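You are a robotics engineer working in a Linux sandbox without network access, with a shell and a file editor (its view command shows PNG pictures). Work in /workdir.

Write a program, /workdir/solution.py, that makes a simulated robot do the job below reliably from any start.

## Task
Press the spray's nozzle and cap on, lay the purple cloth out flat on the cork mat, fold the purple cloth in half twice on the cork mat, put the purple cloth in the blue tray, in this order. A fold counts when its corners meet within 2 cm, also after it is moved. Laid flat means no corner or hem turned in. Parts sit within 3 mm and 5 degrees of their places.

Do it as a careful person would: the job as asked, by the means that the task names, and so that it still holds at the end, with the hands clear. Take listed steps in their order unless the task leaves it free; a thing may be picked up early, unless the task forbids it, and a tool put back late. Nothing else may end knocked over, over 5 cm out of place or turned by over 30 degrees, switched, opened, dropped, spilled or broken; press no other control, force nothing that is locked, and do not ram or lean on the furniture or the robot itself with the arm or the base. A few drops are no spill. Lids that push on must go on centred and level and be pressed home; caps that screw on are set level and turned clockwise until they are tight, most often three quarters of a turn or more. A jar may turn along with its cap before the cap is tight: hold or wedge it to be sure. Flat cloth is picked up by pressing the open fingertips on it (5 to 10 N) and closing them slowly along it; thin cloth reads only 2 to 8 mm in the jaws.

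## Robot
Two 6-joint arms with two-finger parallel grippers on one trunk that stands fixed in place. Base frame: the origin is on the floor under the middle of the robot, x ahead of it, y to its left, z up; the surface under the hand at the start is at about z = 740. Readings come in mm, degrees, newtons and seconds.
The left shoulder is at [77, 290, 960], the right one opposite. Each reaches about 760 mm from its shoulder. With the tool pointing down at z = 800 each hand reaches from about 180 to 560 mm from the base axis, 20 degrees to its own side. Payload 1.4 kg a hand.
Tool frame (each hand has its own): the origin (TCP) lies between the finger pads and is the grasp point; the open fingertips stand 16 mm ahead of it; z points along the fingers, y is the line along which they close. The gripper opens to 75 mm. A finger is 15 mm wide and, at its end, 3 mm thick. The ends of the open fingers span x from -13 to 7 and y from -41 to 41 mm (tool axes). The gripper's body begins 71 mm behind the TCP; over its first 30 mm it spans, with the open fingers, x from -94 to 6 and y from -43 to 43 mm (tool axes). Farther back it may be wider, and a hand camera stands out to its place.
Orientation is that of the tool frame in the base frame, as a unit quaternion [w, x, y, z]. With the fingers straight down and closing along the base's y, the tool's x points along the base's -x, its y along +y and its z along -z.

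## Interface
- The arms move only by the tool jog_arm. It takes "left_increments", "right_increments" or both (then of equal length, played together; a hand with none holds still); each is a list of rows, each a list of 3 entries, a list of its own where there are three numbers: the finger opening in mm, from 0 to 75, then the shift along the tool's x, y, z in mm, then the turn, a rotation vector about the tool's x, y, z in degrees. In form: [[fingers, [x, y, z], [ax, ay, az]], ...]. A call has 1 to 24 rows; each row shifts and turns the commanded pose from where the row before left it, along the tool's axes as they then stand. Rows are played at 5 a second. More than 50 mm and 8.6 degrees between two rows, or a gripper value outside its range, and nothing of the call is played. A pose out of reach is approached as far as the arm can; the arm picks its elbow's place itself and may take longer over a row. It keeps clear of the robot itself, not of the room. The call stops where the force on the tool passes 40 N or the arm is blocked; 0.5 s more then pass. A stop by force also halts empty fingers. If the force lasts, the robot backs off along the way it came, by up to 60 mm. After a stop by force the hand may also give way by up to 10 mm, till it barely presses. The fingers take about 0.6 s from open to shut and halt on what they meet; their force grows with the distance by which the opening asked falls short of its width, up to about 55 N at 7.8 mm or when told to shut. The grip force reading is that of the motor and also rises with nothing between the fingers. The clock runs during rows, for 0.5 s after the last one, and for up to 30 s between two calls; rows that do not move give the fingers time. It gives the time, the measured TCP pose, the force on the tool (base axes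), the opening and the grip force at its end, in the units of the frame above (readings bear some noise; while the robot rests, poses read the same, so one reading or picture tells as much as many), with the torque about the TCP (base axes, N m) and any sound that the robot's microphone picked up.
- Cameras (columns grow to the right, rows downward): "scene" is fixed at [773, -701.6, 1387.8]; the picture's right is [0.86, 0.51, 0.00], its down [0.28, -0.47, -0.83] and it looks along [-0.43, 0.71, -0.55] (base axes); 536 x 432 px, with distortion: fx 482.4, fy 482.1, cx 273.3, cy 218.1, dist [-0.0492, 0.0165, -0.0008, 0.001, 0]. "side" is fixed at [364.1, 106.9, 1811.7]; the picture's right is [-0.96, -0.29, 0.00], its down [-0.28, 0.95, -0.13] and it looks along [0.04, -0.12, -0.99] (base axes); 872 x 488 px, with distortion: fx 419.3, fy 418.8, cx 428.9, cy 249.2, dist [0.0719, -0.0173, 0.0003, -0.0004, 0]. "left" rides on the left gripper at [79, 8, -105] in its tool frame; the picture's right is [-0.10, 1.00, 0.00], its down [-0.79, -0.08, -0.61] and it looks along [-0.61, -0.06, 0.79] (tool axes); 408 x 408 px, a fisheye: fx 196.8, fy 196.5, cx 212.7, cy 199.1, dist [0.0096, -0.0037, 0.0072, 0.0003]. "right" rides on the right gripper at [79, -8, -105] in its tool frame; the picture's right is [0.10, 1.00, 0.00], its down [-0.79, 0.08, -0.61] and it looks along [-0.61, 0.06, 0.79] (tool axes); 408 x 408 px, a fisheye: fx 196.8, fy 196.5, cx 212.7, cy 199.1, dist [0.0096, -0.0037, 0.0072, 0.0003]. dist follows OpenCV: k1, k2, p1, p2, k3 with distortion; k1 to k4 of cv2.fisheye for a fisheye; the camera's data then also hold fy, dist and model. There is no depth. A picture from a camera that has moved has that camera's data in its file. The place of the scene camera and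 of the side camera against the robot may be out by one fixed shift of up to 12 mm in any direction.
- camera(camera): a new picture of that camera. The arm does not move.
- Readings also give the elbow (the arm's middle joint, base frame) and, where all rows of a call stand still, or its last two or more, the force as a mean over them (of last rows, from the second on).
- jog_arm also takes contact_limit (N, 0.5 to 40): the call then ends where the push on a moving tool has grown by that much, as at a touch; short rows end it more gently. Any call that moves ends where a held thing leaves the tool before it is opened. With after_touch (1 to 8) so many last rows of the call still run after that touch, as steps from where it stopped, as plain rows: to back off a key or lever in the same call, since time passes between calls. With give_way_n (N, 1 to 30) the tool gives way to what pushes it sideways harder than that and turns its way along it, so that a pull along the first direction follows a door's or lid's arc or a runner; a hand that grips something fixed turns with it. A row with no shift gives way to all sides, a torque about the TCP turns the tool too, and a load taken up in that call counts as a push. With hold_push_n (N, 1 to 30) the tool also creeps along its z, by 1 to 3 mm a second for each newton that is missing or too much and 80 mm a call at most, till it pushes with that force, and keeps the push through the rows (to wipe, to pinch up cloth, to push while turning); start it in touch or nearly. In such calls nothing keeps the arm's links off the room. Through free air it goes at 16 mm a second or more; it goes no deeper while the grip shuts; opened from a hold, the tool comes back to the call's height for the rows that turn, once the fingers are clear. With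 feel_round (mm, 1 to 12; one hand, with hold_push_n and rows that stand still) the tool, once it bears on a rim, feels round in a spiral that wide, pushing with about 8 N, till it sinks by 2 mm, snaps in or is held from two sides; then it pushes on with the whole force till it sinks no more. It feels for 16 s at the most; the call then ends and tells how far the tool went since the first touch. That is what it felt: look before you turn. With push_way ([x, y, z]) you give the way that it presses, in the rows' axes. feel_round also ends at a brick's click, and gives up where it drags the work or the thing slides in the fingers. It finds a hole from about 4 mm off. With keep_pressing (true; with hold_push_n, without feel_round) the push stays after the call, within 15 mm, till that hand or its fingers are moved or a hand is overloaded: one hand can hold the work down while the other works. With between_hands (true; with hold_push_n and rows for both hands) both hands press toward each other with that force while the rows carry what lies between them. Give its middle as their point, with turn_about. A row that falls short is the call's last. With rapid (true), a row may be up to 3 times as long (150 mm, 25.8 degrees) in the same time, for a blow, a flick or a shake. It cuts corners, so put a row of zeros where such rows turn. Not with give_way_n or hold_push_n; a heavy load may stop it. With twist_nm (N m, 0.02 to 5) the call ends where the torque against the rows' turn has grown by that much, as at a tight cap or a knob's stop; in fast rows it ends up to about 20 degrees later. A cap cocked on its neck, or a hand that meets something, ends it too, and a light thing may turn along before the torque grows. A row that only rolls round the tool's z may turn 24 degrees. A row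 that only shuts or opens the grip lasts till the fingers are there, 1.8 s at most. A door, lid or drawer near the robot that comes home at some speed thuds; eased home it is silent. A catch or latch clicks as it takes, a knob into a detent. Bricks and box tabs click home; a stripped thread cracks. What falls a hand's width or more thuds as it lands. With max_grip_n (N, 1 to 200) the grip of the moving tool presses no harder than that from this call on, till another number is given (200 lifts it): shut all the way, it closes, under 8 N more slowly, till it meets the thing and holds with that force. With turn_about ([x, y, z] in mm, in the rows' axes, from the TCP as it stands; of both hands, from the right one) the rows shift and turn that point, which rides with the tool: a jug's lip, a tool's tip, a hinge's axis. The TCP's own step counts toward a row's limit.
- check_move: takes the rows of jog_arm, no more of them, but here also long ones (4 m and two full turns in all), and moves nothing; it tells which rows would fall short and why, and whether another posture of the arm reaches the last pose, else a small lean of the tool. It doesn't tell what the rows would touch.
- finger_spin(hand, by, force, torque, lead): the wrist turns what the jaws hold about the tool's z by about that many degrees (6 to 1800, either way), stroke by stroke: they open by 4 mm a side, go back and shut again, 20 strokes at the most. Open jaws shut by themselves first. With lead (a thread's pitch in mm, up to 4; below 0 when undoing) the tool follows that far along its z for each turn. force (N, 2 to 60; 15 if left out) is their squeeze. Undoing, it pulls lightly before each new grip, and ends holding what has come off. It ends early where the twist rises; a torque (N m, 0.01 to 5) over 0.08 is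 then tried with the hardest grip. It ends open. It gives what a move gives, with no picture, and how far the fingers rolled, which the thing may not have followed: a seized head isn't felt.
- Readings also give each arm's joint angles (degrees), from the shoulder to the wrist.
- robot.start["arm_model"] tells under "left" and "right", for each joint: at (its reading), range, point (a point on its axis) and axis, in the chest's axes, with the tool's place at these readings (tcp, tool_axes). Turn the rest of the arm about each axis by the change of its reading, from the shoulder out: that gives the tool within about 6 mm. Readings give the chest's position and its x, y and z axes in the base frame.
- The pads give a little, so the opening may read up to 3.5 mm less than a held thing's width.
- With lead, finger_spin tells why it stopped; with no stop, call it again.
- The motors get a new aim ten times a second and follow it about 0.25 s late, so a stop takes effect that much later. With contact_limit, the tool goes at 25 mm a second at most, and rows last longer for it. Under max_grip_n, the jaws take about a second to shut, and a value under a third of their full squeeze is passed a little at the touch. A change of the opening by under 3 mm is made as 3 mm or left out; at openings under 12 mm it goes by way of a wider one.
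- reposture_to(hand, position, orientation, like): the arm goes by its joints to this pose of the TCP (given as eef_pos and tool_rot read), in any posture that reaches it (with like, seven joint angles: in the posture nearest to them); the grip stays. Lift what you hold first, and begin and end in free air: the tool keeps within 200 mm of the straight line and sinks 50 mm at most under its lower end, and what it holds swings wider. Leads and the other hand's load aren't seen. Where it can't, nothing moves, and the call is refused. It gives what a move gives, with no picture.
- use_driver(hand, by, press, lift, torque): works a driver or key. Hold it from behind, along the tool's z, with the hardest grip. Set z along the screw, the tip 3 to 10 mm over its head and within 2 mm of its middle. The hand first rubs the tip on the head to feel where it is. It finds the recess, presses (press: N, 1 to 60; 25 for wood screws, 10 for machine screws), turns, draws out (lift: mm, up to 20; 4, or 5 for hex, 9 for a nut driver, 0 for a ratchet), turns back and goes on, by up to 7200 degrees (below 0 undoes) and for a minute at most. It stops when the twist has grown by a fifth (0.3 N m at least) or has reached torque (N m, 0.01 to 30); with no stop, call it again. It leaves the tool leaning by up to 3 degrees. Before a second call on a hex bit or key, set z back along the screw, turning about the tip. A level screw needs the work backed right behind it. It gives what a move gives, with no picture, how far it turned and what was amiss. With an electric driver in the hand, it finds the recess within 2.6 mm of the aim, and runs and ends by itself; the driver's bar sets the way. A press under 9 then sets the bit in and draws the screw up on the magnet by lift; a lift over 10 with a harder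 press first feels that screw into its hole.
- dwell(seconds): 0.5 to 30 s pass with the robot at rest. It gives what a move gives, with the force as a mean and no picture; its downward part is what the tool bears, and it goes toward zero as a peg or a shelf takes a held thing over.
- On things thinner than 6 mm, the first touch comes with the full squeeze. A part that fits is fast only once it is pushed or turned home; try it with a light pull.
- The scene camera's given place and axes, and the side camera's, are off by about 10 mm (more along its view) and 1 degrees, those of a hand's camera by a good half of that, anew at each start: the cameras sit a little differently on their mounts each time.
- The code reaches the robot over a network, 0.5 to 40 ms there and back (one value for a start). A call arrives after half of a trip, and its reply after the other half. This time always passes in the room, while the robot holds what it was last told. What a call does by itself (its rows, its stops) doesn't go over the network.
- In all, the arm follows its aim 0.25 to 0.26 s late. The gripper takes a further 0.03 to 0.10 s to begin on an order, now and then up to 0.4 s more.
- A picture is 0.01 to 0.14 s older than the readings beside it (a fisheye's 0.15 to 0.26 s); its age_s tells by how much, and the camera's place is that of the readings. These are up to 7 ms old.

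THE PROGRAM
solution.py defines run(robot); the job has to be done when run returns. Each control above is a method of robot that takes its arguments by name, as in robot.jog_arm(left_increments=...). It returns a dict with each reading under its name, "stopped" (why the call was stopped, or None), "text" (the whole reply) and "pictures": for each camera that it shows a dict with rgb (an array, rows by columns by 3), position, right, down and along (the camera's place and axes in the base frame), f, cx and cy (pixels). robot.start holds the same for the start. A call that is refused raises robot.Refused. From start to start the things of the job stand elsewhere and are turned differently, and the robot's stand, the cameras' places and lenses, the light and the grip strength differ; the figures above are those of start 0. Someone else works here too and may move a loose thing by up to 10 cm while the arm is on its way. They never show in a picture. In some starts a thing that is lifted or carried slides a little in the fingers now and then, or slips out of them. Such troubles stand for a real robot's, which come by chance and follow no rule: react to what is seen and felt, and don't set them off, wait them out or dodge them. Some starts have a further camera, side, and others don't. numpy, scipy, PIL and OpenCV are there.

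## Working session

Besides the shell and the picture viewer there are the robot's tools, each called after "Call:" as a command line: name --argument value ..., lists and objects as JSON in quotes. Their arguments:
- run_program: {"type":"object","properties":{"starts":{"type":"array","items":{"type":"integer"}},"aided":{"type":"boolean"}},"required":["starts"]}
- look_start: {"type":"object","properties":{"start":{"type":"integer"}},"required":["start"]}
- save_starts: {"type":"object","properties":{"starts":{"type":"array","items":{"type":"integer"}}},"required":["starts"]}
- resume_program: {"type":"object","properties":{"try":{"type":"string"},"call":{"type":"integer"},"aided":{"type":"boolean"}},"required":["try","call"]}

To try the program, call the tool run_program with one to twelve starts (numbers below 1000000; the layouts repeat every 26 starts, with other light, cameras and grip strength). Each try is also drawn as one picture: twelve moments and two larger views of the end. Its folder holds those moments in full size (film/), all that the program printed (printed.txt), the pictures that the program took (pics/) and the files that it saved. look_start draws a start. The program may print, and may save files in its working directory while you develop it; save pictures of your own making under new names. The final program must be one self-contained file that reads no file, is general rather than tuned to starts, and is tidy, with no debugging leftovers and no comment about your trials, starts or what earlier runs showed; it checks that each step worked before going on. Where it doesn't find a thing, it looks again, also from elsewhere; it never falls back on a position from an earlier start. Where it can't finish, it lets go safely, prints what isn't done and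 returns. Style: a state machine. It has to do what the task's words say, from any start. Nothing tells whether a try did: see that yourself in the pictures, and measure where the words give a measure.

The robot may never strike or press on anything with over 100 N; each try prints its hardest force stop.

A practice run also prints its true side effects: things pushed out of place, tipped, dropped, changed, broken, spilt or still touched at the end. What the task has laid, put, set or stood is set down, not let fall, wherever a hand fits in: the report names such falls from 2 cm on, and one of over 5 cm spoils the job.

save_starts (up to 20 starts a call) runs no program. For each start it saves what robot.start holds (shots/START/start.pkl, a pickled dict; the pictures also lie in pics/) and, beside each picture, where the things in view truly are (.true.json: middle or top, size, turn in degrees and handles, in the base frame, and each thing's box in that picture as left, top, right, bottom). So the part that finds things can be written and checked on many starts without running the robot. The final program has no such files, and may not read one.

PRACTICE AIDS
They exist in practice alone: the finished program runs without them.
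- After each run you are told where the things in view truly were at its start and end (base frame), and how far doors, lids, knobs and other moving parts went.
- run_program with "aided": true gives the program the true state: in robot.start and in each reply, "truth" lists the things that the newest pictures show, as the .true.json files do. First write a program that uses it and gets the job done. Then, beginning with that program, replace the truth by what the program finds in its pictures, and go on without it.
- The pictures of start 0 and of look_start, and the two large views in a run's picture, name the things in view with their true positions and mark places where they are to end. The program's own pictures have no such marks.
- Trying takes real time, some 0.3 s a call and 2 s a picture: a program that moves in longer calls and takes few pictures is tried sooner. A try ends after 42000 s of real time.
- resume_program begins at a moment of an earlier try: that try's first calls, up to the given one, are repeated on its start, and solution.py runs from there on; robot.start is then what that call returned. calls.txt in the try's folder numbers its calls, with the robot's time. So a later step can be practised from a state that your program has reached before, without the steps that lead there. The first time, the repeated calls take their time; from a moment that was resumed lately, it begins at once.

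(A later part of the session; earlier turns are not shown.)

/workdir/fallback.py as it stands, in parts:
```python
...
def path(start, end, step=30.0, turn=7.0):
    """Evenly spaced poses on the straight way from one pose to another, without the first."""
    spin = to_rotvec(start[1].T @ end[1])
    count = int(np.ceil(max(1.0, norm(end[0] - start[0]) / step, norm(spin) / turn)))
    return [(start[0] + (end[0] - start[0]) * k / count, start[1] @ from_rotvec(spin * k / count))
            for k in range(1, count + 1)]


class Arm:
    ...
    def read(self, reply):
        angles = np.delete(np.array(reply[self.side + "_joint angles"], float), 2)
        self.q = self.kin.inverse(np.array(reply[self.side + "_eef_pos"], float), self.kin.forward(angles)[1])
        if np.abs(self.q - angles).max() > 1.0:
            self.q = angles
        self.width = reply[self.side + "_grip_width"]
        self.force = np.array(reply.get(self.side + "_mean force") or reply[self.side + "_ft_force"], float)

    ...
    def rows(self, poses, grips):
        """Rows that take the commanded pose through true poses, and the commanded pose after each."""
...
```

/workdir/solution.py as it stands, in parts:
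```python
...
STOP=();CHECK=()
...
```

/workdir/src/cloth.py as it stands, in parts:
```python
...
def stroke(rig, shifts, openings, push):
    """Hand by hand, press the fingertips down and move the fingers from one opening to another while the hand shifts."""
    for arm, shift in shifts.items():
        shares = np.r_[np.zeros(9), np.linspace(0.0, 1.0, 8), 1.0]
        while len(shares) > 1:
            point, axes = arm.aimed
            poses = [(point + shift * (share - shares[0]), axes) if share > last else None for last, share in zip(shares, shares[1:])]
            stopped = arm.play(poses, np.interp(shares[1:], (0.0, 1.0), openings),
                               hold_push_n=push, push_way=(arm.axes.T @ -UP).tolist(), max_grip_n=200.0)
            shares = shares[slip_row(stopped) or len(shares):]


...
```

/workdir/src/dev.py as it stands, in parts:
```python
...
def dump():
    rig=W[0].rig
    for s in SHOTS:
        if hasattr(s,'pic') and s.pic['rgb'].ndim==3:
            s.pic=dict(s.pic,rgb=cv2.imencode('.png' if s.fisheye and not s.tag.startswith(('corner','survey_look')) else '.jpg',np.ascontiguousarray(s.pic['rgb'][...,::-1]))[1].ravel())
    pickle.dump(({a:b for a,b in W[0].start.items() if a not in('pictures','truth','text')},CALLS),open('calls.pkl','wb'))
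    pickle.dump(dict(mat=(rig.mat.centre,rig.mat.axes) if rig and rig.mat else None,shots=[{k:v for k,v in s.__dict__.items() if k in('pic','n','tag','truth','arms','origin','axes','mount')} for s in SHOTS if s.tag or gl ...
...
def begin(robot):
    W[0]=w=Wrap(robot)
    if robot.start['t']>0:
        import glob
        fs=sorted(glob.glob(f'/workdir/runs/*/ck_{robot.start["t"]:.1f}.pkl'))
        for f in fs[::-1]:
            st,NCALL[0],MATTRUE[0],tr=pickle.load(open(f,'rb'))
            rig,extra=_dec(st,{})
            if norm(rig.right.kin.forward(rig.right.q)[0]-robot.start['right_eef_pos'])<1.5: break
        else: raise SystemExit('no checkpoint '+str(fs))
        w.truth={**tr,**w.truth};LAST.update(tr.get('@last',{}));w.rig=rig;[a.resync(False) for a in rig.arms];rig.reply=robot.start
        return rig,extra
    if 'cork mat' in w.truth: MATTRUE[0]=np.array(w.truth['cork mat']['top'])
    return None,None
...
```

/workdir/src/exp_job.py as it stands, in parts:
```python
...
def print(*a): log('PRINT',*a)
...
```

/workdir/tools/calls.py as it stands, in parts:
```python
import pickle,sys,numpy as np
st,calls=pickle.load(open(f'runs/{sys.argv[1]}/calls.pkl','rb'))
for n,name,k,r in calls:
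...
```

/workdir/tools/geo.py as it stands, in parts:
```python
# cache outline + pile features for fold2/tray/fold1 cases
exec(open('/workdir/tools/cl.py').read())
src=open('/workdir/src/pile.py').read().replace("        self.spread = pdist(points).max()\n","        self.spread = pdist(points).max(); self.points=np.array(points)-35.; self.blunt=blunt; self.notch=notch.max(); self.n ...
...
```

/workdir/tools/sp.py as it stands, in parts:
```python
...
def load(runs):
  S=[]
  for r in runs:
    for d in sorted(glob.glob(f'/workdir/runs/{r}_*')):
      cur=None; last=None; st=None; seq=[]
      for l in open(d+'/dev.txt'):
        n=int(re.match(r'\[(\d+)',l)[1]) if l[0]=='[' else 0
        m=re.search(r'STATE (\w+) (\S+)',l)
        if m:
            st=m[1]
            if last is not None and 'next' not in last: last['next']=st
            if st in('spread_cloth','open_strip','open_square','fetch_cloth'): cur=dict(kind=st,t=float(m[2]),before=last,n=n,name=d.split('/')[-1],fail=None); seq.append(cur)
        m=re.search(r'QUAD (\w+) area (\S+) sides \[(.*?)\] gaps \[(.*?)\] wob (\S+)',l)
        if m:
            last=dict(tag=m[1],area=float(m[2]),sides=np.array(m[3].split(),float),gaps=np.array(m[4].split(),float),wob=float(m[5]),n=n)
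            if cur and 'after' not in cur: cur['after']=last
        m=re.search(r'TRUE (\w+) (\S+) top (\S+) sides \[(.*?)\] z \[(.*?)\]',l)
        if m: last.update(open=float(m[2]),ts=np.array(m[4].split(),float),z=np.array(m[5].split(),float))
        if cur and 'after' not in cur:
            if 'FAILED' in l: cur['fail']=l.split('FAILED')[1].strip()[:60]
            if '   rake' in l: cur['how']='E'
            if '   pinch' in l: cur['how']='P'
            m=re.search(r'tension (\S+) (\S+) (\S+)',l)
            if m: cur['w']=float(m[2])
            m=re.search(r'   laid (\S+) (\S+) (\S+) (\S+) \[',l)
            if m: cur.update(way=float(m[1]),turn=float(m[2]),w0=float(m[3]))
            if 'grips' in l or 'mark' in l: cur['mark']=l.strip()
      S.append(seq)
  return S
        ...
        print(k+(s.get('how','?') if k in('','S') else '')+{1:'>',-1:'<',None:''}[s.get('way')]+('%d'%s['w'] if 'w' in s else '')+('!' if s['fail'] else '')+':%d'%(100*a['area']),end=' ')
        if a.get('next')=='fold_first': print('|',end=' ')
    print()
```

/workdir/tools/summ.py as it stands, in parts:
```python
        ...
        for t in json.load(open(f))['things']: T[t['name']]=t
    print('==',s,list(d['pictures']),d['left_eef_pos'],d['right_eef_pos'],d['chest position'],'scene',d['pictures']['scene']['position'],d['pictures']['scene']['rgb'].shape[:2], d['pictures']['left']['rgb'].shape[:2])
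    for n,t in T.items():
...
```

```bash
cd /workdir; cat > /tmp/s1.py <<'E'
import sys; sys.path.insert(0,'/workdir/tools')
from sp import *
np.set_printoptions(precision=0,suppress=True,linewidth=200)
I=lambda x:str(np.round(x).astype(int).tolist()).replace(' ','')
tot=0;post=0;acc=0;rows=[]
for seq in load(['141','140']):
    reached=False
    for s in seq:
        a=s.get('after')
        if not a: continue
        tot+=1; post+=reached
        if a['area']>.92: 
            reached=True; rows.append((a.get('next')=='fold_first',a['area'],s['name'].replace('_start','/')+':%d'%a['n'],int(s['name'].split('start')[1])%26,s['kind'][5:8]+s.get('how','?')+{1:'>',-1:'<',None:''}[s.get('way')],s.get('w'),a))
        if a.get('next')=='fold_first': reached=False; acc+=1
print(tot,post,acc)
for ok,ar,nm,lay,k,w,a in sorted(rows,key=lambda r:r[:2]):
    if not ok: print(nm.ljust(12),'%2d'%lay,k,w,ar,I(a['sides']),I(a['gaps']),round(a['wob']),'|',a['open'],I(a['ts']),I(a['z']),'OKSHAPE' if a['sides'].min()>277 and max(a['gaps'].max(),a['wob'])<15.5 and ar>.928 else '')
for k in ('E>','E<','P>','P<'):
    print(k,sum(r[0] for r in rows if r[4].endswith(k)),sum(1 for r in rows if r[4].endswith(k)))
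E
python3 /tmp/s1.py
```

```text
466 115 82
141/54:421    2 d_cE< 284.0 0.93 [263,293,300,294] [7,13,6,10] 10 | 0.92 [251,280,287,287] [10,27,1,12] 
141/60:632    8 d_cE< 285.0 0.93 [284,290,293,283] [3,11,11,21] 16 | 0.92 [259,285,274,277] [13,8,1,18] 
141/67:317   15 strP> 233.0 0.93 [270,296,294,291] [2,11,8,1] 8 | 0.93 [283,255,292,293] [4,10,1,1] 
141/67:849   15 d_cP> 225.0 0.93 [281,288,294,289] [4,5,22,22] 16 | 0.93 [240,279,279,260] [4,1,1,16] 
141/67:908   15 d_cP< 265.0 0.93 [298,287,271,299] [22,18,12,4] 14 | 0.93 [259,259,288,252] [4,1,6,13] 
140/54:1015   2 d_cP> 270.0 0.93 [269,292,292,296] [5,0,10,17] 12 | 0.95 [283,284,274,285] [1,1,8,5] 
140/54:1105   2 strP> 229.0 0.93 [280,292,284,294] [8,7,9,4] 9 | 0.94 [276,285,271,295] [1,8,-2,1] OKSHAPE
140/56:726    4 d_cE> 272.0 0.93 [300,293,268,291] [6,12,5,10] 9 | 0.93 [278,283,282,244] [1,3,6,12] 
140/60:762    8 d_cE< 236.0 0.93 [296,288,284,281] [28,2,9,9] 20 | 0.93 [285,274,264,265] [6,1,4,1] 
140/60:794    8 d_cE> 261.0 0.93 [265,288,303,296] [15,5,17,9] 12 | 0.93 [289,283,279,255] [9,1,5,10] 
140/60:1192   8 d_cE> 270.0 0.93 [267,285,305,294] [17,6,11,7] 15 | 0.94 [277,242,280,288] [1,1,9,15] 
140/72:1376  20 strP> 234.0 0.93 [284,299,274,291] [29,12,2,6] 20 | 0.94 [264,243,288,269] [1,1,13,1] 
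140/72:1407  20 d_cE< 294.0 0.93 [269,296,300,285] [25,9,8,9] 19 | 0.93 [245,230,286,290] [1,2,12,1] 
140/76:1219  24 d_cE> 281.0 0.93 [302,293,279,278] [8,12,7,17] 13 | 0.93 [278,286,263,272] [1,1,4,6] 
140/76:1308  24 d_cE> 253.0 0.93 [286,291,282,291] [14,2,17,8] 12 | 0.92 [279,280,253,280] [1,3,9,5] 
141/56:170    4 d_cP< 255.0 0.94 [282,285,295,294] [10,2,2,18] 12 | 0.95 [279,278,267,288] [2,1,1,5] 
141/60:695    8 d_cE< 290.0 0.94 [281,299,296,277] [2,6,10,14] 10 | 0.93 [264,288,283,283] [7,10,9,12] 
141/60:874    8 d_cE> 263.0 0.94 [297,292,277,293] [9,10,1,20] 14 | 0.95 [259,276,281,287] [9,1,5,6] 
141/72:174   20 d_cE> 273.0 0.94 [266,284,301,300] [5,7,7,8] 9 | 0.95 [292,288,269,291] [4,3,5,1] 
140/54:864    2 d_cE< 290.0 0.94 [288,304,297,270] [25,11,16,5] 20 | 0.93 [279,285,254,257] [1,1,9,2] 
140/54:919    2 d_cP None 0.94 [297,305,285,274] [15,11,16,9] 11 | 0.96 [276,267,268,281] [4,-2,16,13] 
140/56:478    4 d_cE> 269.0 0.94 [296,303,267,291] [6,7,6,10] 7 | 0.94 [263,281,290,292] [5,12,8,7] 
140/56:663    4 d_cE> 278.0 0.94 [293,300,272,290] [0,9,11,12] 8 | 0.94 [285,284,282,225] [1,7,5,12] 
140/60:955    8 d_cE> 267.0 0.94 [280,283,301,292] [11,2,18,7] 14 | 0.94 [278,266,256,286] [3,8,13,5] 
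140/72:1186  20 strP> 213.0 0.94 [282,285,289,296] [5,5,5,7] 8 | 0.94 [294,277,289,281] [1,1,12,1] OKSHAPE
140/76:1187  24 d_cE< 252.0 0.94 [296,293,279,288] [6,1,9,13] 9 | 0.95 [285,296,263,276] [1,1,4,7] OKSHAPE
141/54:274    2 strP> 226.0 0.95 [290,299,278,294] [8,8,9,7] 7 | 0.96 [287,284,289,288] [-2,-2,1,11] OKSHAPE
141/54:334    2 d_cE> 282.0 0.95 [278,299,285,296] [9,9,10,6] 8 | 0.97 [285,285,288,286] [3,-2,1,14] OKSHAPE
141/54:553    2 d_cP> 263.0 0.95 [288,300,287,288] [14,12,2,15] 10 | 0.97 [266,287,294,287] [18,1,-2,5] OKSHAPE
141/60:663    8 d_cE> 257.0 0.95 [298,292,280,292] [7,7,3,18] 12 | 0.96 [272,270,282,289] [7,9,10,13] 
141/72:142   20 d_cE< 218.0 0.95 [297,294,286,284] [2,10,3,4] 7 | 0.96 [284,292,293,281] [7,1,1,1] OKSHAPE
141/78:619    0 d_cE< 255.0 0.95 [283,303,297,282] [29,9,9,13] 21 | 0.95 [283,276,258,260] [3,14,6,1] 
141/91:609   13 d_cE> 282.0 0.95 [296,296,279,290] [7,8,0,26] 20 | 0.95 [290,291,253,270] [10,1,1,27] 
140/60:1129   8 d_cE> 282.0 0.95 [289,298,282,294] [5,7,4,21] 15 | 0.95 [279,269,283,281] [6,1,1,13] 
140/60:1160   8 d_cE< 284.0 0.95 [281,300,301,284] [28,10,5,8] 24 | 0.96 [252,255,287,281] [7,8,1,13] 
140/64:737   12 d_cE> 271.0 0.95 [285,298,299,281] [22,9,12,3] 16 | 0.96 [287,270,272,271] [1,1,18,27] 
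140/74:787   22 d_cE> 273.0 0.95 [276,294,301,291] [3,21,4,6] 15 | 0.94 [265,242,289,287] [17,10,1,1] 
141/60:815    8 strP> 220.0 0.96 [295,301,288,286] [4,11,6,24] 17 | 0.95 [260,258,280,290] [8,1,1,6] 
141/64:381   12 d_cE> 266.0 0.96 [291,296,295,288] [4,7,7,19] 14 | 0.98 [281,286,271,269] [6,1,4,14] 
141/67:620   15 d_cE> 272.0 0.96 [294,282,290,302] [12,16,13,6] 12 | 0.95 [250,256,292,262] [1,7,15,9] 
141/70:274   18 d_cE< 221.0 0.96 [298,299,290,286] [8,14,7,16] 11 | 0.97 [284,264,274,281] [1,11,15,12] 
141/72:872   20 strP> 226.0 0.96 [294,294,286,296] [10,10,12,4] 10 | 0.96 [280,269,289,288] [1,6,4,10] OKSHAPE
141/78:481    0 d_cP> 270.0 0.96 [291,281,296,295] [11,1,5,9] 8 | 0.96 [283,288,282,288] [4,1,8,1] OKSHAPE
141/91:223   13 d_cE> 273.0 0.96 [292,294,296,289] [8,21,12,10] 15 | 0.95 [260,258,290,287] [13,1,1,9] 
141/91:640   13 d_cE< 296.0 0.96 [301,295,282,294] [6,6,5,25] 20 | 0.96 [294,292,257,262] [10,1,0,24] 
140/54:896    2 d_cE> 272.0 0.96 [292,299,290,288] [14,10,11,1] 10 | 0.97 [278,281,276,280] [5,-2,4,13] OKSHAPE
140/54:950    2 d_cE> 271.0 0.96 [295,299,287,287] [15,8,11,4] 12 | 0.98 [274,275,278,284] [6,-2,12,13] OKSHAPE
140/54:980    2 d_cE< 260.0 0.96 [295,299,286,288] [8,7,11,4] 8 | 0.96 [278,284,277,287] [9,1,15,12] OKSHAPE
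140/56:407    4 d_cE> 278.0 0.96 [298,294,277,296] [6,5,3,2] 4 | 0.96 [280,294,292,288] [2,4,3,4] 
140/60:1057   8 strP> 234.0 0.96 [289,298,289,293] [4,6,9,20] 15 | 0.97 [272,264,278,277] [5,1,1,14] 
140/60:1097   8 d_cE< 273.0 0.96 [283,296,294,292] [10,8,6,24] 17 | 0.97 [272,264,260,282] [3,1,1,11] 
141/56:203    4 d_cE> 285.0 0.97 [298,293,286,294] [6,9,1,12] 9 | 0.97 [285,282,286,283] [10,1,0,1] OKSHAPE
141/60:844    8 d_cE< 268.0 0.97 [299,297,287,292] [9,9,6,28] 20 | 0.97 [264,260,282,292] [6,1,5,5] 
141/67:650   15 d_cE< 275.0 0.97 [289,289,298,299] [6,15,12,3] 11 | 0.97 [257,289,292,267] [5,-1,4,4] OKSHAPE
141/67:878   15 d_cE< 266.0 0.97 [292,289,298,299] [1,10,22,17] 16 | 0.97 [246,282,290,256] [3,1,7,18] 
141/78:418    0 d_cE< 278.0 0.97 [296,293,288,298] [4,4,10,20] 14 | 0.97 [270,260,290,292] [1,1,9,0] 
141/78:589    0 d_cE> 282.0 0.97 [292,302,301,281] [26,8,10,11] 20 | 0.97 [281,293,228,268] [4,14,1,1] 
141/59:373    7 d_cE> 290.0 0.98 [296,294,292,297] [6,1,11,6] 10 | 0.97 [289,281,288,292] [1,10,8,8] OKSHAPE
141/63:1035  11 d_cE> 280.0 0.98 [297,296,294,290] [7,4,4,5] 5 | 0.98 [282,288,290,293] [1,1,4,14] OKSHAPE
141/78:449    0 d_cE> 266.0 0.98 [299,297,290,297] [4,8,6,18] 13 | 0.99 [277,267,283,287] [1,1,13,1] 
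141/91:412   13 d_cE< 300.0 0.98 [298,290,295,296] [4,16,8,11] 12 | 0.97 [286,283,280,286] [6,16,8,1] 
141/91:444   13 d_cE> 255.0 0.98 [301,289,292,299] [4,17,5,14] 12 | 0.97 [287,287,279,277] [5,16,8,2] 
140/59:1270   7 d_cE< 264.0 0.98 [294,296,299,289] [1,3,14,9] 10 | 0.97 [292,288,283,284] [3,2,1,2] OKSHAPE
140/60:924    8 d_cE< 277.0 0.98 [298,291,294,298] [13,12,18,3] 13 | 0.97 [270,259,273,284] [4,15,14,4] 
141/67:346   15 d_cE< 275.0 0.99 [297,294,294,296] [9,12,3,4] 8 | 0.97 [280,275,285,291] [4,16,6,7] OKSHAPE
141/72:902   20 d_cE< 270.0 0.99 [302,296,294,292] [6,6,9,4] 6 | 0.99 [289,288,289,293] [5,1,7,8] OKSHAPE
141/54:302    2 d_cE< 275.0 1.0 [298,293,297,299] [8,9,7,4] 6 | 0.99 [288,294,293,292] [-2,1,1,14] OKSHAPE
E> 24 52
E< 50 74
P> 7 19
P< 1 3
```

```bash
cd /workdir; cat > /tmp/s2.py <<'E'
import sys; sys.path.insert(0,'/workdir/tools')
from sp import *
rows=[]
for seq in load(['141','140','139']):
    if not seq: continue
    st,calls=pickle.load(open('/workdir/runs/'+seq[0]['name']+'/calls.pkl','rb'))
    for s in seq:
        a=s.get('after')
        if not a or s['kind']!=sys.argv[1]: continue
        cs=[c for c in calls if s['n']<c[0]<=a['n']]
        k=[i for i,c in enumerate(cs) if c[2].get('hold_push_n',0)>6]
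        if not k: continue
        w=[(c[3]['left_grip_width'],c[3]['right_grip_width']) for c in cs[k[-1]:k[-1]+3]]
        f=[(c[3]['left_grip_force'],c[3]['right_grip_force']) for c in cs[k[-1]:k[-1]+2]]
        rows.append((a['area'],s['name'].replace('_start','/'),s['n'],w,f,s.get('w'),[round(cs[i][3]['left_ft_force' if 'left_increments' in cs[i][2] else 'right_ft_force'][2]) for i in k]))
for r in sorted(rows): print(*r)
E
python3 /tmp/s2.py open_strip
```

```text
0.42 139/18 855 [(2.9, 3.2), (2.9, 3.2), (2.9, 3.2)] [(42.3, 51.1), (42.2, 50.9)] 232.0 [8, 9]
0.42 140/72 601 [(2.8, 3.4), (2.8, 3.1), (2.8, 3.1)] [(55.5, 50.9), (56.4, 50.2)] 222.0 [7, 8]
0.44 140/66 595 [(2.4, 2.5), (2.2, 2.4), (2.2, 2.4)] [(51.1, 45.1), (51.0, 45.1)] 210.0 [8, 7, 10]
0.46 141/70 214 [(2.2, 2.4), (2.1, 2.2), (2.1, 2.2)] [(56.9, 56.6), (56.8, 57.0)] 235.0 [8, 8]
0.47 141/91 508 [(2.7, 2.2), (2.6, 2.2), (2.6, 2.2)] [(34.6, 46.7), (33.7, 46.3)] 216.0 [8, 11, 8]
0.48 140/64 1212 [(2.4, 1.8), (2.4, 1.8), (2.4, 1.8)] [(46.9, 46.1), (46.6, 45.1)] 226.0 [8, 8]
0.48 141/54 625 [(1.8, 2.4), (1.8, 2.4), (1.8, 2.4)] [(54.2, 51.7), (53.9, 51.2)] 224.0 [7, 7, 4, 10]
0.48 141/56 890 [(2.4, 2.8), (2.4, 2.7), (2.4, 2.7)] [(46.5, 48.5), (46.6, 48.3)] 233.0 [8, 7]
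0.49 139/21 658 [(2.7, 2.3), (2.3, 2.3), (2.3, 2.3)] [(51.2, 50.5), (50.8, 51.2)] 237.0 [8, 8]
0.49 140/76 1126 [(2.3, 2.3), (2.3, 2.3), (2.3, 2.3)] [(47.3, 60.0), (45.9, 59.6)] 225.0 [8, 6]
0.5 139/23 392 [(2.6, 5.9), (2.4, 5.7), (2.4, 5.7)] [(53.8, 9.0), (54.0, 8.0)] 229.0 [7, 7]
0.5 139/6 224 [(2.6, 2.3), (2.3, 2.3), (2.3, 2.3)] [(51.2, 49.7), (50.9, 49.4)] 235.0 [7, 9]
0.5 141/59 681 [(2.3, 6.6), (2.3, 6.2), (2.3, 6.2)] [(52.2, 12.6), (51.9, 10.8)] 231.0 [9, 7]
0.51 141/63 653 [(7.0, 2.3), (3.2, 2.3), (3.2, 2.3)] [(36.1, 54.8), (16.4, 55.4)] 240.0 [7, 10]
0.52 139/10 845 [(2.6, 2.6), (2.6, 2.6), (2.6, 2.6)] [(49.2, 48.4), (49.2, 48.3)] 238.0 [8, 6]
0.52 141/60 199 [(3.3, 1.5), (3.3, 1.5), (3.3, 1.5)] [(50.2, 50.1), (49.7, 50.4)] 246.0 [8, 8]
0.52 141/60 569 [(2.6, 2.2), (2.6, 2.2), (2.6, 2.2)] [(49.6, 50.4), (50.1, 49.7)] 223.0 [7, 9]
0.54 139/17 323 [(2.7, 1.8), (2.7, 1.6), (2.7, 1.6)] [(54.9, 54.9), (54.4, 55.2)] 219.0 [8, 9, 10]
0.54 139/21 494 [(2.3, 2.3), (2.3, 2.3), (2.3, 2.3)] [(51.2, 50.6), (50.9, 50.9)] 236.0 [9, 8]
0.54 139/3 191 [(2.0, 2.2), (2.0, 2.2), (2.0, 2.2)] [(55.8, 48.9), (56.1, 48.9)] 235.0 [9, 8]
0.54 139/3 403 [(2.5, 2.5), (2.2, 2.5), (2.2, 2.5)] [(56.2, 49.9), (55.7, 48.8)] 220.0 [11, 9, 12]
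0.54 139/5 568 [(2.6, 3.0), (2.6, 2.6), (2.6, 2.6)] [(52.8, 41.3), (52.6, 40.6)] 226.0 [8, 9, 12]
0.54 141/63 947 [(2.9, 2.3), (2.6, 2.3), (2.6, 2.3)] [(53.2, 55.1), (52.6, 55.1)] 237.0 [9, 8]
0.55 139/21 333 [(2.7, 2.0), (2.7, 2.0), (2.7, 2.0)] [(50.2, 50.7), (50.5, 50.7)] 240.0 [7, 9]
0.57 139/3 875 [(2.2, 2.2), (2.2, 2.2), (2.2, 2.2)] [(52.4, 56.0), (52.3, 55.6)] 238.0 [10, 9]
0.8 140/60 866 [(2.6, 3.0), (2.2, 3.0), (2.2, 3.0)] [(50.2, 50.3), (49.6, 50.2)] 234.0 [7, 9]
0.82 139/6 673 [(2.9, 1.8), (2.9, 1.8), (2.9, 1.8)] [(49.2, 52.1), (49.6, 52.5)] 240.0 [7, 7]
0.84 139/13 292 [(2.6, 2.0), (2.6, 2.0), (2.6, 2.0)] [(52.6, 53.9), (52.3, 53.9)] 225.0 [9, 11]
0.84 140/72 1258 [(2.5, 2.2), (2.5, 2.2), (2.5, 2.2)] [(53.5, 49.2), (53.3, 48.6)] 229.0 [8, 7]
0.85 139/0 851 [(2.9, 2.3), (2.9, 2.3), (2.9, 2.3)] [(44.3, 29.4), (44.4, 28.9)] 221.0 [8, 9]
0.85 140/60 492 [(2.2, 2.2), (2.2, 2.2), (2.2, 2.2)] [(49.6, 50.4), (50.1, 50.1)] 235.0 [10, 9]
0.86 140/59 858 [(2.3, 3.1), (2.3, 2.7), (2.3, 2.7)] [(52.0, 9.9), (52.2, 6.6)] 235.0 [7, 8]
0.86 141/78 185 [(2.2, 3.2), (2.2, 3.2), (2.2, 3.2)] [(47.4, 55.0), (46.3, 55.1)] 230.0 [9, 9]
0.87 140/64 1122 [(2.4, 2.4), (2.1, 2.1), (2.1, 2.1)] [(43.4, 57.4), (43.3, 57.7)] 212.0 [7, 8]
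0.88 139/0 442 [(3.0, 2.1), (2.9, 2.1), (2.9, 2.1)] [(54.9, 55.2), (55.1, 54.3)] 215.0 [7, 9]
0.9 141/72 234 [(2.8, 1.9), (2.5, 1.9), (2.5, 1.9)] [(50.3, 56.1), (50.0, 56.0)] 220.0 [8, 7]
0.91 141/63 560 [(2.9, 1.7), (2.6, 1.4), (2.6, 1.4)] [(55.3, 54.4), (54.9, 54.0)] 246.0 [8, 8]
0.92 141/63 854 [(2.6, 1.7), (2.6, 1.7), (2.6, 1.7)] [(17.3, 53.6), (17.4, 53.4)] 231.0 [8, 8]
0.92 141/67 729 [(2.6, 2.4), (2.6, 2.4), (2.6, 2.4)] [(50.3, 10.1), (50.4, 10.4)] 214.0 [8, 9]
0.93 140/54 1076 [(1.8, 2.4), (1.8, 2.4), (1.8, 2.4)] [(43.5, 49.1), (43.9, 48.5)] 229.0 [9, 8]
0.93 140/72 1347 [(1.9, 2.2), (1.9, 2.2), (1.9, 2.2)] [(47.6, 48.4), (47.8, 48.4)] 234.0 [8, 8]
0.93 141/67 289 [(2.3, 1.8), (2.3, 1.8), (2.3, 1.8)] [(50.2, 47.2), (50.1, 47.9)] 233.0 [8, 8]
0.94 140/72 1154 [(1.9, 1.9), (1.9, 1.9), (1.9, 1.9)] [(51.0, 47.9), (50.5, 48.0)] 213.0 [9, 9, 11]
0.95 139/0 696 [(2.1, 2.1), (2.1, 2.1), (2.1, 2.1)] [(50.5, 40.8), (50.5, 40.4)] 232.0 [9, 8]
0.95 139/21 592 [(2.7, 2.0), (2.7, 2.0), (2.7, 2.0)] [(51.3, 47.7), (51.1, 47.2)] 231.0 [7, 9]
0.95 140/64 1050 [(8.4, 2.1), (8.1, 2.1), (8.1, 2.1)] [(17.0, 44.8), (15.7, 44.9)] 232.0 [9, 8]
0.95 141/54 245 [(2.1, 2.8), (2.1, 2.8), (2.1, 2.8)] [(54.0, 54.3), (54.1, 54.0)] 226.0 [8, 7]
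0.96 140/60 1028 [(2.6, 2.2), (2.2, 2.2), (2.2, 2.2)] [(49.5, 49.8), (50.1, 49.8)] 234.0 [7, 8]
0.96 141/60 787 [(2.6, 1.9), (2.6, 1.9), (2.6, 1.9)] [(50.1, 50.0), (50.2, 49.8)] 220.0 [10, 12]
0.96 141/72 843 [(1.9, 2.8), (1.9, 2.5), (1.9, 2.5)] [(42.1, 56.0), (41.8, 55.8)] 226.0 [9, 8]
0.97 139/13 833 [(2.3, 2.9), (2.0, 2.9), (2.0, 2.9)] [(54.1, 40.0), (52.7, 39.4)] 229.0 [8, 9]
```

```bash
cd /workdir; cat > /tmp/s3.py <<'E'
import sys; sys.path.insert(0,'/workdir/tools')
from sp import *
for seq in load(['141','140']):
    if not seq: continue
    L=open('/workdir/runs/'+seq[0]['name']+'/dev.txt').read().split('\n')
    st,calls=pickle.load(open('/workdir/runs/'+seq[0]['name']+'/calls.pkl','rb'))
    for s in seq:
        a=s.get('after')
        if not a or not s['fail'] or not ('carried' in s['fail'] or 'left' in s['fail']): continue
        ls=[l for l in L if l[:1]=='[' and s['n']<int(re.match(r'\[(\d+)',l)[1])<=a['n']]
        print(s['name'].replace('_start','/'),s['n'],s['kind'],s['before']['area'])
        nf=[int(re.match(r'\[(\d+)',l)[1]) for l in ls if 'FAILED' in l][0]
        for l in ls:
            if re.search('taken|STOP|tension|   pinch',l): print('    ',l[:150])
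            if 'FAILED' in l: break
        for c in calls:
            if nf-1<=c[0]<=nf:
                r=c[3]; print('      ',c[0],[(np.int32(r[s+'_eef_pos']).tolist(),np.round(r[s+'_ft_force']).astype(int).tolist(),r[s+'_grip_width'],round(r[s+'_grip_force'])) for s in('left','right')])
E
python3 /tmp/s3.py | cut -c1-170
```

```text
141/54 454 spread_cloth 0.91
     [466]     taken l w1.8 (-89, 12, 1) 0:[-1,-18,10] r w1.8 (120, 12, -2) 1:[-16,17,-10]
     [475]    tension 3.3 289 304
     [477] STOP jog_arm stopped in row 16 (right hand): the held thing left the tool; the commanded pose is now the measured one
       476 [([665, 139, 1061], [0, -1, 0], 1.8, 29), ([662, -149, 1072], [-1, 0, 0], 1.8, 41)]
       477 [([419, 142, 901], [2, 0, -1], 1.8, 29), ([421, -148, 904], [1, 0, 0], 0.0, 20)]
141/63 391 spread_cloth 0.27
     [403]     taken l w1.7 (-4, 45, -3) 0:[-1,-8,8] 2:[64,31,-12] r w2.6 (-15, 2, 2) 1:[-1,-18,4]
       404 [([500, 79, 1085], [0, 0, 0], 0.9, 55), ([496, -74, 1085], [-1, -1, 0], 2.6, 55)]
141/64 145 spread_cloth 0.9
     [157]     taken l w1.8 (-101, 13, 3) 3:[-2,-10,-1] r w8.1 (86, 12, -2) 2:[-5,-10,11]
     [164]    tension 3.2 272 287
     [165] STOP jog_arm stopped in row 13 (right hand): the held thing left the tool; the commanded pose is now the measured one
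       164 [([373, 121, 1081], [2, -3, 0], 1.8, 21), ([373, -151, 1082], [0, 3, 0], 8.1, 25)]
       165 [([687, 127, 1064], [0, 1, 0], 1.8, 22), ([689, -150, 1066], [-1, -1, 0], 0.0, 45)]
141/67 113 spread_cloth 0.49
     [123]    pinch [('l', [3.3, -3.3, 0.3], 1.6, np.float64(8.2)), ('r', [-0.4, 3.3, 1.7], 8.5, np.float64(6.0))]
     [124] STOP jog_arm stopped in row 4 (left hand): the held thing left the tool; the commanded pose is now the measured one
       123 [([456, -50, 761], [-2, 3, 8], 1.6, 35), ([585, -216, 758], [3, -2, 6], 8.5, 8)]
       124 [([455, -53, 848], [0, 0, -2], 0.0, 16), ([581, -213, 846], [0, 0, 0], 3.8, 44)]
141/67 757 spread_cloth 0.92
     [769]     taken l w2.0 (-4, 38, -2) 2:[-1,-9,16] r w1.0 (26, 39, -1) 1:[10,6,-1]
       770 [([475, 79, 1070], [1, -3, 2], 2.0, 30), ([484, -184, 1070], [-1, 1, -2], 1.0, 50)]
       771 [([475, 84, 1070], [1, -2, 2], 2.0, 31), ([483, -185, 1071], [-2, 0, -2], 0.7, 50)]
141/70 274 spread_cloth 0.96
     [286]     taken l w1.8 (-1, 12, -1) 0:[-8,-5,-7] r w1.8 (14, 23, 2) 3:[-1,6,2]
     [295]    tension 3.8 283 301
     [296] STOP jog_arm stopped in row 6 (left hand): the held thing left the tool; the commanded pose is now the measured one
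       295 [([484, 197, 1085], [2, -4, 0], 1.8, 30), ([481, -89, 1081], [3, 4, 1], 1.8, 57)]
       296 [([346, 198, 1077], [1, 0, 2], 0.0, 9), ([349, -89, 1074], [0, 1, 1], 1.8, 57)]
141/70 341 spread_cloth 0.54
     [353]     taken l w1.9 (1, 18, -2) 3:[-3,13,0] r w1.6 (31, 18, 0) 2:[-1,-15,3]
     [362]    tension 3.7 277 295
       364 [([333, 187, 793], [0, -1, 0], 1.8, 57), ([334, -81, 792], [0, 1, 0], 0.6, 57)]
       365 [([326, 187, 775], [0, -1, 1], 1.9, 57), ([327, -82, 772], [0, 1, 2], 0.6, 57)]
141/72 453 spread_cloth 0.4
     [465]     taken l w1.6 (-110, 13, 0)  r w1.9 (-34, 17, 1) 0:[-1,1,14] 1:[21,30,-3]
     [475]    tension 2.3 329 335
     [476] STOP jog_arm stopped in row 5 (left hand): the held thing left the tool; the commanded pose is now the measured one
       475 [([431, 192, 1078], [2, -2, 0], 1.6, 56), ([428, -134, 1080], [1, 3, 1], 1.9, 56)]
       476 [([551, 199, 1074], [-2, 0, -1], 0.0, 43), ([546, -138, 1075], [-2, -2, -2], 1.9, 56)]
141/76 762 spread_cloth 0.25
     [774]     taken l w6.6 (-109, 12, 2) 1:[-3,-33,-7] r w4.3 (-42, 15, 2) 0:[-4,-33,-5] 2:[2,-37,15] 3:[-1,-31,0]
     [783]    tension 3.8 233 246
     [784] STOP jog_arm stopped in row 3 (left hand): the held thing left the tool; the commanded pose is now the measured one
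       783 [([475, 119, 1080], [2, -3, 1], 6.6, 18), ([474, -117, 1075], [2, 4, 1], 4.3, 48)]
       784 [([414, 121, 1080], [2, -1, 2], 0.0, 46), ([410, -116, 1073], [1, 0, 1], 4.3, 48)]
141/78 481 spread_cloth 0.96
     [493]     taken l w1.9 (-100, 12, 2) 2:[-1,-3,0] r w1.9 (95, 13, -2) 1:[-2,-10,-3]
     [503]    tension 3.8 296 317
     [504] STOP jog_arm stopped in row 8 (right hand): the held thing left the tool; the commanded pose is now the measured one
       503 [([399, 153, 1082], [1, -4, 0], 1.6, 30), ([396, -149, 1076], [1, 4, 1], 1.9, 11)]
       504 [([587, 156, 1071], [0, -1, 1], 0.0, 9), ([585, -149, 1061], [1, 0, 1], 0.0, 0)]
141/91 75 spread_cloth 0.36
     [87]     taken l w2.0 (-16, 18, -2) 0:[-3,-3,4] r w0.0 (7, 8, 1) 2:[25,-3,-11]
     [98]     taken l w2.0 (-16, 18, -3) 0:[-2,-3,5] r w1.9 (7, 13, 1) 2:[19,-2,-12]
     [114]    tension 2.4 322 331
     [117] STOP jog_arm stopped in row 3 (right hand): the held thing left the tool; the commanded pose is now the measured one
       116 [([575, 112, 814], [-3, -1, -1], 2.2, 30), ([576, -203, 807], [0, 2, 1], 2.4, 9)]
       117 [([586, 111, 778], [-1, -1, 1], 2.0, 29), ([582, -207, 766], [-2, 0, -1], 0.7, 0)]
140/54 425 spread_cloth 0.74
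     [437]     taken l w1.0 (-105, 12, 2) 0:[-1,-3,0] r w1.8 (74, 13, -2) 1:[-1,16,20]
     [443]    tension 3.6 230 245
       443 [([380, 109, 1080], [2, -3, 2], 1.0, 54), ([380, -115, 1084], [1, 4, 1], 1.8, 54)]
       444 [([664, 108, 1063], [-2, 0, -2], 0.3, 54), ([658, -122, 1077], [-1, 1, 0], 1.8, 54)]
140/56 787 spread_cloth 0.91
     [799]     taken l w1.1 (-87, 13, 2) 2:[-1,-4,-1] r w1.7 (99, 13, -2) 1:[-2,0,19]
     [800] STOP jog_arm stopped in row 3 (left hand): the held thing left the tool; the commanded pose is now the measured one
       800 [([388, 53, 848], [0, -1, -1], 0.0, 41), ([409, -214, 848], [0, 1, -1], 1.7, 53)]
140/56 969 spread_cloth 0.42
     [981]     taken l w1.6 (-46, 37, -1) 3:[-14,78,-6] r w2.9 (-20, 38, 2) 1:[-24,34,-8]
     [982] STOP jog_arm stopped in row 9 (left hand): the held thing left the tool; the commanded pose is now the measured one
       982 [([549, 44, 973], [1, 0, 0], 0.0, 0), ([487, -178, 973], [0, 0, -1], 2.9, 53)]
140/56 1183 spread_cloth 0.84
     [1193]    pinch [('l', [-1.5, -5.0, -0.4], 2.5, np.float64(4.4)), ('r', [15.0, 2.0, -0.2], 1.3, np.float64(8.4))]
     [1194] STOP jog_arm stopped in row 19 (right hand): the held thing left the tool; the commanded pose is now the measured one
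       1193 [([635, 56, 754], [1, 0, 4], 2.5, 53), ([394, 81, 752], [-4, -2, 8], 1.3, 53)]
       1194 [([515, 77, 1051], [-1, 1, -1], 2.5, 53), ([478, -160, 1056], [-2, 0, -1], 0.0, 41)]
140/60 520 spread_cloth 0.85
     [532]     taken l w5.5 (-90, 12, 2) 0:[-2,-10,11] r w1.9 (-48, 12, 2) 1:[0,-14,14]
     [533] STOP jog_arm stopped in row 12 (left hand): the held thing left the tool; the commanded pose is now the measured one
       533 [([372, 74, 1064], [-1, 0, 0], 0.0, 0), ([371, -162, 1057], [2, 1, 0], 1.9, 50)]
140/60 1303 spread_cloth 0.24
     [1305] STOP jog_arm stopped in row 1 (left hand): the arm was blocked (arm near the other arm); the commanded pose is now the measured one
       1304 [([382, -241, 845], [-2, 2, 0], 74.7, 0), ([291, -270, 1030], [1, 0, -1], 75.1, 0)]
       1305 [([381, -240, 843], [0, 2, 0], 74.7, 0), ([291, -270, 1030], [0, 0, 0], 75.1, 0)]
140/60 1311 spread_cloth 0.24
       1313 [([404, -222, 859], [0, 1, 0], 74.7, 0), ([293, -270, 1028], [-1, 0, 0], 75.1, 0)]
       1314 [([398, -215, 852], [1, -1, 1], 74.7, 0), ([293, -269, 1028], [0, 0, 0], 75.1, 0)]
140/66 661 spread_cloth 0.86
     [672] STOP jog_arm stopped in row 1 (right hand): the held thing left the tool; the commanded pose is now the measured one
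     [673]     taken l w0.0 (-101, 13, 1) 2:[-12,-18,-5] r w0.0 (75, 13, -2) 1:[-7,-18,-10]
     [687]     taken l w7.1 (-101, 12, 1) 2:[-3,-13,11] r w2.0 (74, 12, -2) 1:[0,-10,0]
     [692] STOP jog_arm stopped in row 3 (left hand): the held thing left the tool; the commanded pose is now the measured one
       691 [([461, 86, 1079], [0, 0, -1], 7.3, 27), ([461, -174, 1085], [1, 2, 0], 2.0, 15)]
       692 [([461, 91, 1078], [2, -2, 1], 0.0, 39), ([460, -179, 1086], [2, 1, 1], 2.0, 15)]
140/66 1095 spread_cloth 0.77
     [1107]     taken l w1.8 (-95, 12, 1) 3:[-1,-2,0] r w2.2 (92, 12, -2) 0:[-3,18,-6]
     [1114]    tension 3.3 251 266
     [1116] STOP jog_arm stopped in row 16 (left hand): the held thing left the tool; the commanded pose is now the measured one
       1115 [([703, 83, 1065], [1, -1, 0], 1.7, 11), ([693, -166, 1084], [-2, 1, -1], 2.2, 12)]
       1116 [([525, 86, 900], [3, -1, 0], 0.0, 0), ([518, -169, 904], [2, 0, 0], 2.2, 12)]
140/74 941 spread_cloth 0.81
     [951]    pinch [('l', [-1.4, -5.1, -1.0], 2.1, np.float64(4.9)), ('r', [13.7, 2.3, -0.4], 1.4, np.float64(8.4))]
       951 [([647, 61, 766], [1, 0, 5], 2.1, 6), ([404, 68, 758], [-4, -2, 8], 1.4, 0)]
       952 [([498, 52, 1077], [-1, 0, -1], 2.1, 6), ([486, -174, 1072], [-2, 0, 0], 0.0, 43)]
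```

```bash
cd /workdir; cat src/arm.py; cat > /tmp/s4.py <<'E'
import sys; sys.path.insert(0,'/workdir/tools')
from sp import *
n=np.linalg.norm
C=[]
for seq in load(['141','140']):
    if not seq: continue
    st,calls=pickle.load(open('/workdir/runs/'+seq[0]['name']+'/calls.pkl','rb'))
    for s in seq:
        a=s.get('after')
        if not a or 'w' not in s: continue
        cs=[c for c in calls if s['n']<c[0]<=a['n']]
        k=[i for i,c in enumerate(cs) if len(c[2].get('left_increments',[]))==3 and 'right_increments' in c[2] and c[3]['left_eef_pos'][2]>1030]
        if not k: continue
        cmd=0;R=[]
        for i in [k[0]-1]+k:
            c=cs[i]; r=c[3]; d=np.subtract(r['left_eef_pos'],r['right_eef_pos'])
            if i in k: cmd+=2*n(c[2]['left_increments'][0][1])
            R.append((cmd,n(d),np.subtract(r['right_ft_force'],r['left_ft_force'])@d/n(d)/2))
        C.append((s,np.array(R)))
pickle.dump(C,open('/tmp/st.pkl','wb'))
print(len(C),np.mean([len(r)-1 for s,r in C]))
for s,R in C[::14]: print(s['how'],int(R[0,1]),' '.join('%d/%.1f'%(c-(m-R[0,1]),t) for c,m,t in R),int(R[-1,1]))
E
python3 /tmp/s4.py
```

```text
# ---------------------------------------------------------------- arms

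class Failed(Exception):
    """A step did not work; the message says what was seen or felt."""


class GiveUp(Exception):
    """The job cannot be finished; the message says why."""


def path(start, end, step=30.0, turn=7.0):
    """Evenly spaced poses on the straight way from one pose to another, without the first."""
    spin = to_rotvec(start[1].T @ end[1])
    count = int(np.ceil(max(1.0, norm(end[0] - start[0]) / step, norm(spin) / turn)))
    return [(start[0] + (end[0] - start[0]) * k / count, start[1] @ from_rotvec(spin * k / count))
            for k in range(1, count + 1)]


class Arm:
    """One arm. Its point and axes are the true pose of the tool, as far as the model knows it."""

    LINK_GIVE = vec(0.04, 0.04, 0.05, 0.5, 0.7, 0.7)
    MOTOR_GIVE = vec(0.15, 0.125, 0.125, 1.8, 2.2, 2.5)

    def __init__(self, rig, side, start):
        self.rig, self.side = rig, side
        self.kin = Kinematics(start["arm_model"][side], start["chest position"])
        self.read(start)
        camera = View(start["pictures"][side])
        point, axes = self.aim = self.kin.forward(self.q)
        self.model = TrueArm(self.kin, (axes.T @ (camera.origin - point), axes.T @ camera.axes))
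        self.grip = min(self.width, OPEN)
        self.held, self.unloaded = None, []

    def read(self, reply):
        angles = np.delete(np.array(reply[self.side + "_joint angles"], float), 2)
        self.q = self.kin.inverse(np.array(reply[self.side + "_eef_pos"], float), self.kin.forward(angles)[1])
        if np.abs(self.q - angles).max() > 1.0:
            self.q = angles
        self.width = reply[self.side + "_grip_width"]
        self.force = np.array(reply.get(self.side + "_mean force") or reply[self.side + "_ft_force"], float)

    @property
    def pose(self):
        return self.model.tool(self.q)

    @property
    def point(self):
        return self.pose[0]

    @property
    def axes(self):
        return self.pose[1]

    @property
    def aimed(self):
        """The true pose that the motors are told to hold."""
        return self.model.tool(self.kin.inverse(*self.aim))

    def resync(self, lost, exact=False):
        """Keep the notion of the commanded pose near the measured one: stops and limits change it."""
        point, axes = self.kin.forward(self.q)
        miss, turn = point - self.aim[0], to_rotvec(self.aim[1].T @ axes)
        share = 1.0 if lost else 0.0 if exact else 1.0 if norm(miss) > 20.0 or norm(turn) > 6.0 else 0.15
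        self.aim = self.aim[0] + share * miss, self.aim[1] @ from_rotvec(share * turn)

    def margin(self, point, axes):
        return self.kin.margin(self.model.joints(point, axes))

    def rows(self, poses, grips):
        """Rows that take the commanded pose through true poses, and the commanded pose after each."""
        rows, aims = [], [self.aim]
        for pose, grip in zip(poses, grips):
            point, axes = aims[-1]
            goal = aims[-1] if pose is None else self.kin.forward(self.model.joints(*pose))
            shift, turn = axes.T @ (goal[0] - point), to_rotvec(axes.T @ goal[1])
            shift, turn = shift / max(1.0, norm(shift) / 49.0), turn / max(1.0, norm(turn) / 8.5)
            rows.append([float(np.clip(grip, 0.0, OPEN)), shift.tolist(), turn.tolist()])
            aims.append((point + axes @ shift, axes @ from_rotvec(turn)))
        return rows, aims[1:]

    def play(self, poses, grips=None, **options):
        return self.rig.play({self: poses}, None if grips is None else {self: grips}, **options)

    def move(self, point, axes=None, step=30.0, grip=None, **options):
        start = self.aimed
        poses = path(start, (np.asarray(point, float), start[1] if axes is None else axes), step)
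        return self.play(poses, None if grip is None else [grip] * len(poses), **options)

    def shift(self, by, **options):
        return self.move(self.aimed[0] + by, **options)

    def sink(self, goal, axes, most=3.0, step=2.5, onward=False):
        """Go straight down to a point in short steps, or till the push passes most (N), gives way or something snaps.

        Under a push the soft joints would swing the tool aside, so the command leads against that.
        It starts in free air unless it goes onward from a touch. Returns the push, the height and whether it snapped."""
        self.unloaded = self.unloaded if onward else []
        point, push, peak, snapped = self.point, 3.0 * onward, 0.0, False
        for _ in range(70):
            give = vec(0.0, 0.0, -np.clip(point[2] - goal[2], 0.5, step), 0.0, 0.0, 0.0)
            if push:
                give = self.kin.deflection(self.q, self.LINK_GIVE + self.MOTOR_GIVE)
                give *= -min(3.0, 4.0 / give[2])
            lean = to_rotvec(axes @ self.axes.T) - self.kin.deflection(self.q, self.LINK_GIVE)[3:] * push
            lean *= 0.25 * (norm(lean) > 1.5)
            aside = at_height(goal - point, 0.0) * (0.8 if push else 0.45)
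            aimed = self.aimed
            stopped = self.play([(aimed[0] + give[:3] + aside, from_rotvec(give[3:] + lean) @ aimed[1]), None, None], exact=True, pushing=True)
            recent = self.unloaded[-8:] or [self.force[2]]
            push = self.force[2] - np.median(recent)
            if push < np.clip(np.ptp(recent) + 1.5, 3.0, 6.0):
                self.unloaded.append(self.force[2])
                push = 0.0
            point = self.point + self.kin.deflection(self.q, self.LINK_GIVE)[:3] * push
            peak, snapped = max(peak, push), "snap" in str(self.rig.reply.get("heard"))
            log('      sink', round(push, 1), point - goal, self.force, snapped)
            if snapped or stopped or push > most or peak > max(push + 6.0, 9.0) or point[2] < goal[2] + 0.4:
                break
            if push and norm((point - goal)[:2]) > 7.0:
                break
        return push, point[2], snapped

    def fingers(self, opening, rows=1, **options):
        openings = np.linspace(min(self.width, OPEN), opening, rows + 1)[1:]
        return self.play([None] * rows, openings, **options)

    def glimpse(self):
        """The hand camera's view, placed by the arm's model alone: best for seeing things against the hand."""
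        self.play([None] * 2)
        view = View(self.rig.picture(self.side))
        view.origin, view.axes = self.model.camera(self.q)
        return view

    def look(self):
        """The hand camera's view, placed by the mat. A view from a new posture also refines the model."""
        view = self.glimpse()
        if all(np.abs(pose[0] - self.q).max() > 5.0 for pose in self.model.poses):
            self.model.learn(view, self.q, self.width, self.rig.mat)
        view.origin, view.axes = self.model.camera(self.q)
        self.rig.mat.locate(view, (0.25, 1.5))
        return view


class Rig:
    """The robot: both arms and the fixed cameras."""

    def __init__(self, robot):
        self.robot = robot
        self.left, self.right = self.arms = [Arm(self, side, robot.start) for side in ("left", "right")]
        self.fixed = {name: None for name in ("scene", "side") if name in robot.start["pictures"]}
        self.mat = self.tray = None
        self.posts = {}

    def picture(self, name):
        return self.robot.camera(camera=name)["pictures"][name]

    def look(self, name):
        """A fixed camera's view, placed by the mat the first time that it shows the mat well."""
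        view = View(self.picture(name))
        if self.fixed[name] is not None:
            view.origin, view.axes = self.fixed[name]
        elif self.mat.locate(view, (1.0, 15.0)) is not None:
            self.fixed[name] = view.origin, view.axes
        view.placed = self.fixed[name] is not None
        return view

    def play(self, poses, grips=None, exact=False, pushing=False, **options):
        """Play poses (None: stay) and openings for one arm or both. Returns why it stopped, if that was a slip or came of pushing."""
        grips = grips or {}
        count = max(len(p) for p in poses.values())
        plans = {}
        for arm, way in poses.items():
            openings = list(grips.get(arm, [arm.grip]))
            plans[arm] = arm.rows(list(way) + [None] * (count - len(way)), openings + openings[-1:] * count)
        for first in range(0, count, 24):
            rows = {arm.side + "_increments": plan[0][first:first + 24] for arm, plan in plans.items()}
            self.reply = self.robot.jog_arm(**rows, **options)
            for arm in self.arms:
                arm.read(self.reply)
            for arm, (played, aims) in plans.items():
                last = min(first + 24, count) - 1
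                arm.grip, arm.aim = played[last][0], aims[last]
                arm.resync(bool(self.reply["stopped"]) or "hold_push_n" in options, exact)
            stopped = self.reply["stopped"]
            if stopped and not pushing and "left the tool" not in stopped:
                raise Failed(stopped)
            if stopped:
                return stopped
        return None
379 8.142480211081795
E 171 0/0.4 0/1.0 -1/1.1 -2/1.1 -1/0.9 0/1.8 1/1.9 3/2.5 4/2.5 5/2.4 7/2.9 9/3.1 10/4.2 233
P 206 0/0.5 1/0.6 4/2.5 6/2.2 9/3.0 12/2.4 15/3.3 223
E 235 0/-0.1 -2/1.2 -4/1.2 -1/2.2 1/2.0 3/3.4 6/3.7 263
E 237 0/0.2 -2/0.8 -5/0.9 -7/1.0 -5/1.2 -1/1.7 2/3.0 5/3.4 7/3.8 284
E 223 0/-0.3 2/0.8 3/0.9 2/1.4 6/1.6 11/1.9 14/2.8 17/2.6 19/3.6 256
E 253 0/0.0 2/0.9 7/2.5 9/2.3 12/3.1 15/3.3 18/4.8 267
P 198 0/-0.1 -1/1.1 0/2.1 3/2.3 6/3.5 9/2.8 11/3.4 223
P 225 0/-0.3 1/1.0 4/2.1 6/2.0 8/2.1 11/3.3 241
E 233 0/-0.2 -1/0.7 -3/1.6 0/1.7 2/2.1 5/2.9 6/2.8 9/3.0 12/3.8 270
P 209 0/0.3 3/2.2 8/3.0 10/3.5 13/3.8 220
E 249 0/-0.1 0/-0.2 1/1.6 6/3.0 8/2.0 11/2.6 270
E 228 0/-0.3 -2/0.5 -1/1.4 2/2.6 5/2.0 7/3.8 252
E 238 0/-0.1 -1/0.8 -2/1.4 -5/1.1 -1/1.8 3/1.9 7/3.8 10/3.0 276
P 223 0/-1.0 -1/2.3 4/3.8 7/4.0 9/4.2 238
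E 238 0/0.6 0/0.8 -2/0.9 -3/0.7 -3/1.6 1/2.2 2/2.2 4/3.2 7/3.4 9/4.5 285
P 239 0/0.6 2/2.7 7/3.6 10/3.1 13/3.8 16/4.5 250
E 189 0/0.1 -2/0.9 -3/0.0 -4/1.4 -4/0.7 -4/0.9 0/0.8 2/1.7 7/3.0 9/3.7 12/4.1 247
P 201 0/-0.3 0/1.1 0/1.3 0/0.7 0/0.8 3/2.2 5/3.2 7/2.3 9/3.0 10/3.1 13/3.0 247
E 185 0/-0.1 -1/0.9 -2/1.4 -1/1.3 3/2.5 9/3.6 11/2.9 14/4.3 220
E 216 0/1.1 0/0.3 -2/0.7 -3/0.6 -3/0.9 -3/1.1 -4/1.5 -4/1.8 -3/0.7 -3/1.2 -2/1.2 -2/1.7 -2/0.4 0/0.9 0/0.6 0/-0.1 338
E 250 0/-0.4 0/0.7 -1/1.4 -2/0.4 -2/0.2 0/1.7 0/1.0 3/1.6 6/2.2 7/2.3 9/2.3 11/2.4 13/3.3 317
E 215 0/-0.9 1/0.9 1/0.6 3/1.8 7/2.5 9/3.2 12/3.2 14/3.9 245
P 213 0/0.2 1/1.4 2/2.0 6/3.5 8/3.0 11/4.1 13/4.7 236
P 205 0/0.4 2/2.1 6/3.0 9/2.9 12/3.9 15/3.9 218
P 214 0/0.3 2/0.7 3/1.4 8/2.2 10/2.1 13/3.2 15/3.0 235
P 154 0/-0.8 1/1.2 1/0.9 4/2.0 9/2.6 13/4.1 178
E 214 0/0.8 0/0.9 0/1.5 -1/1.0 0/1.7 5/1.9 8/2.7 11/3.1 252
E 216 0/0.7 0/0.8 -1/1.0 -3/0.8 0/2.4 4/1.7 6/2.3 8/3.3 256
```

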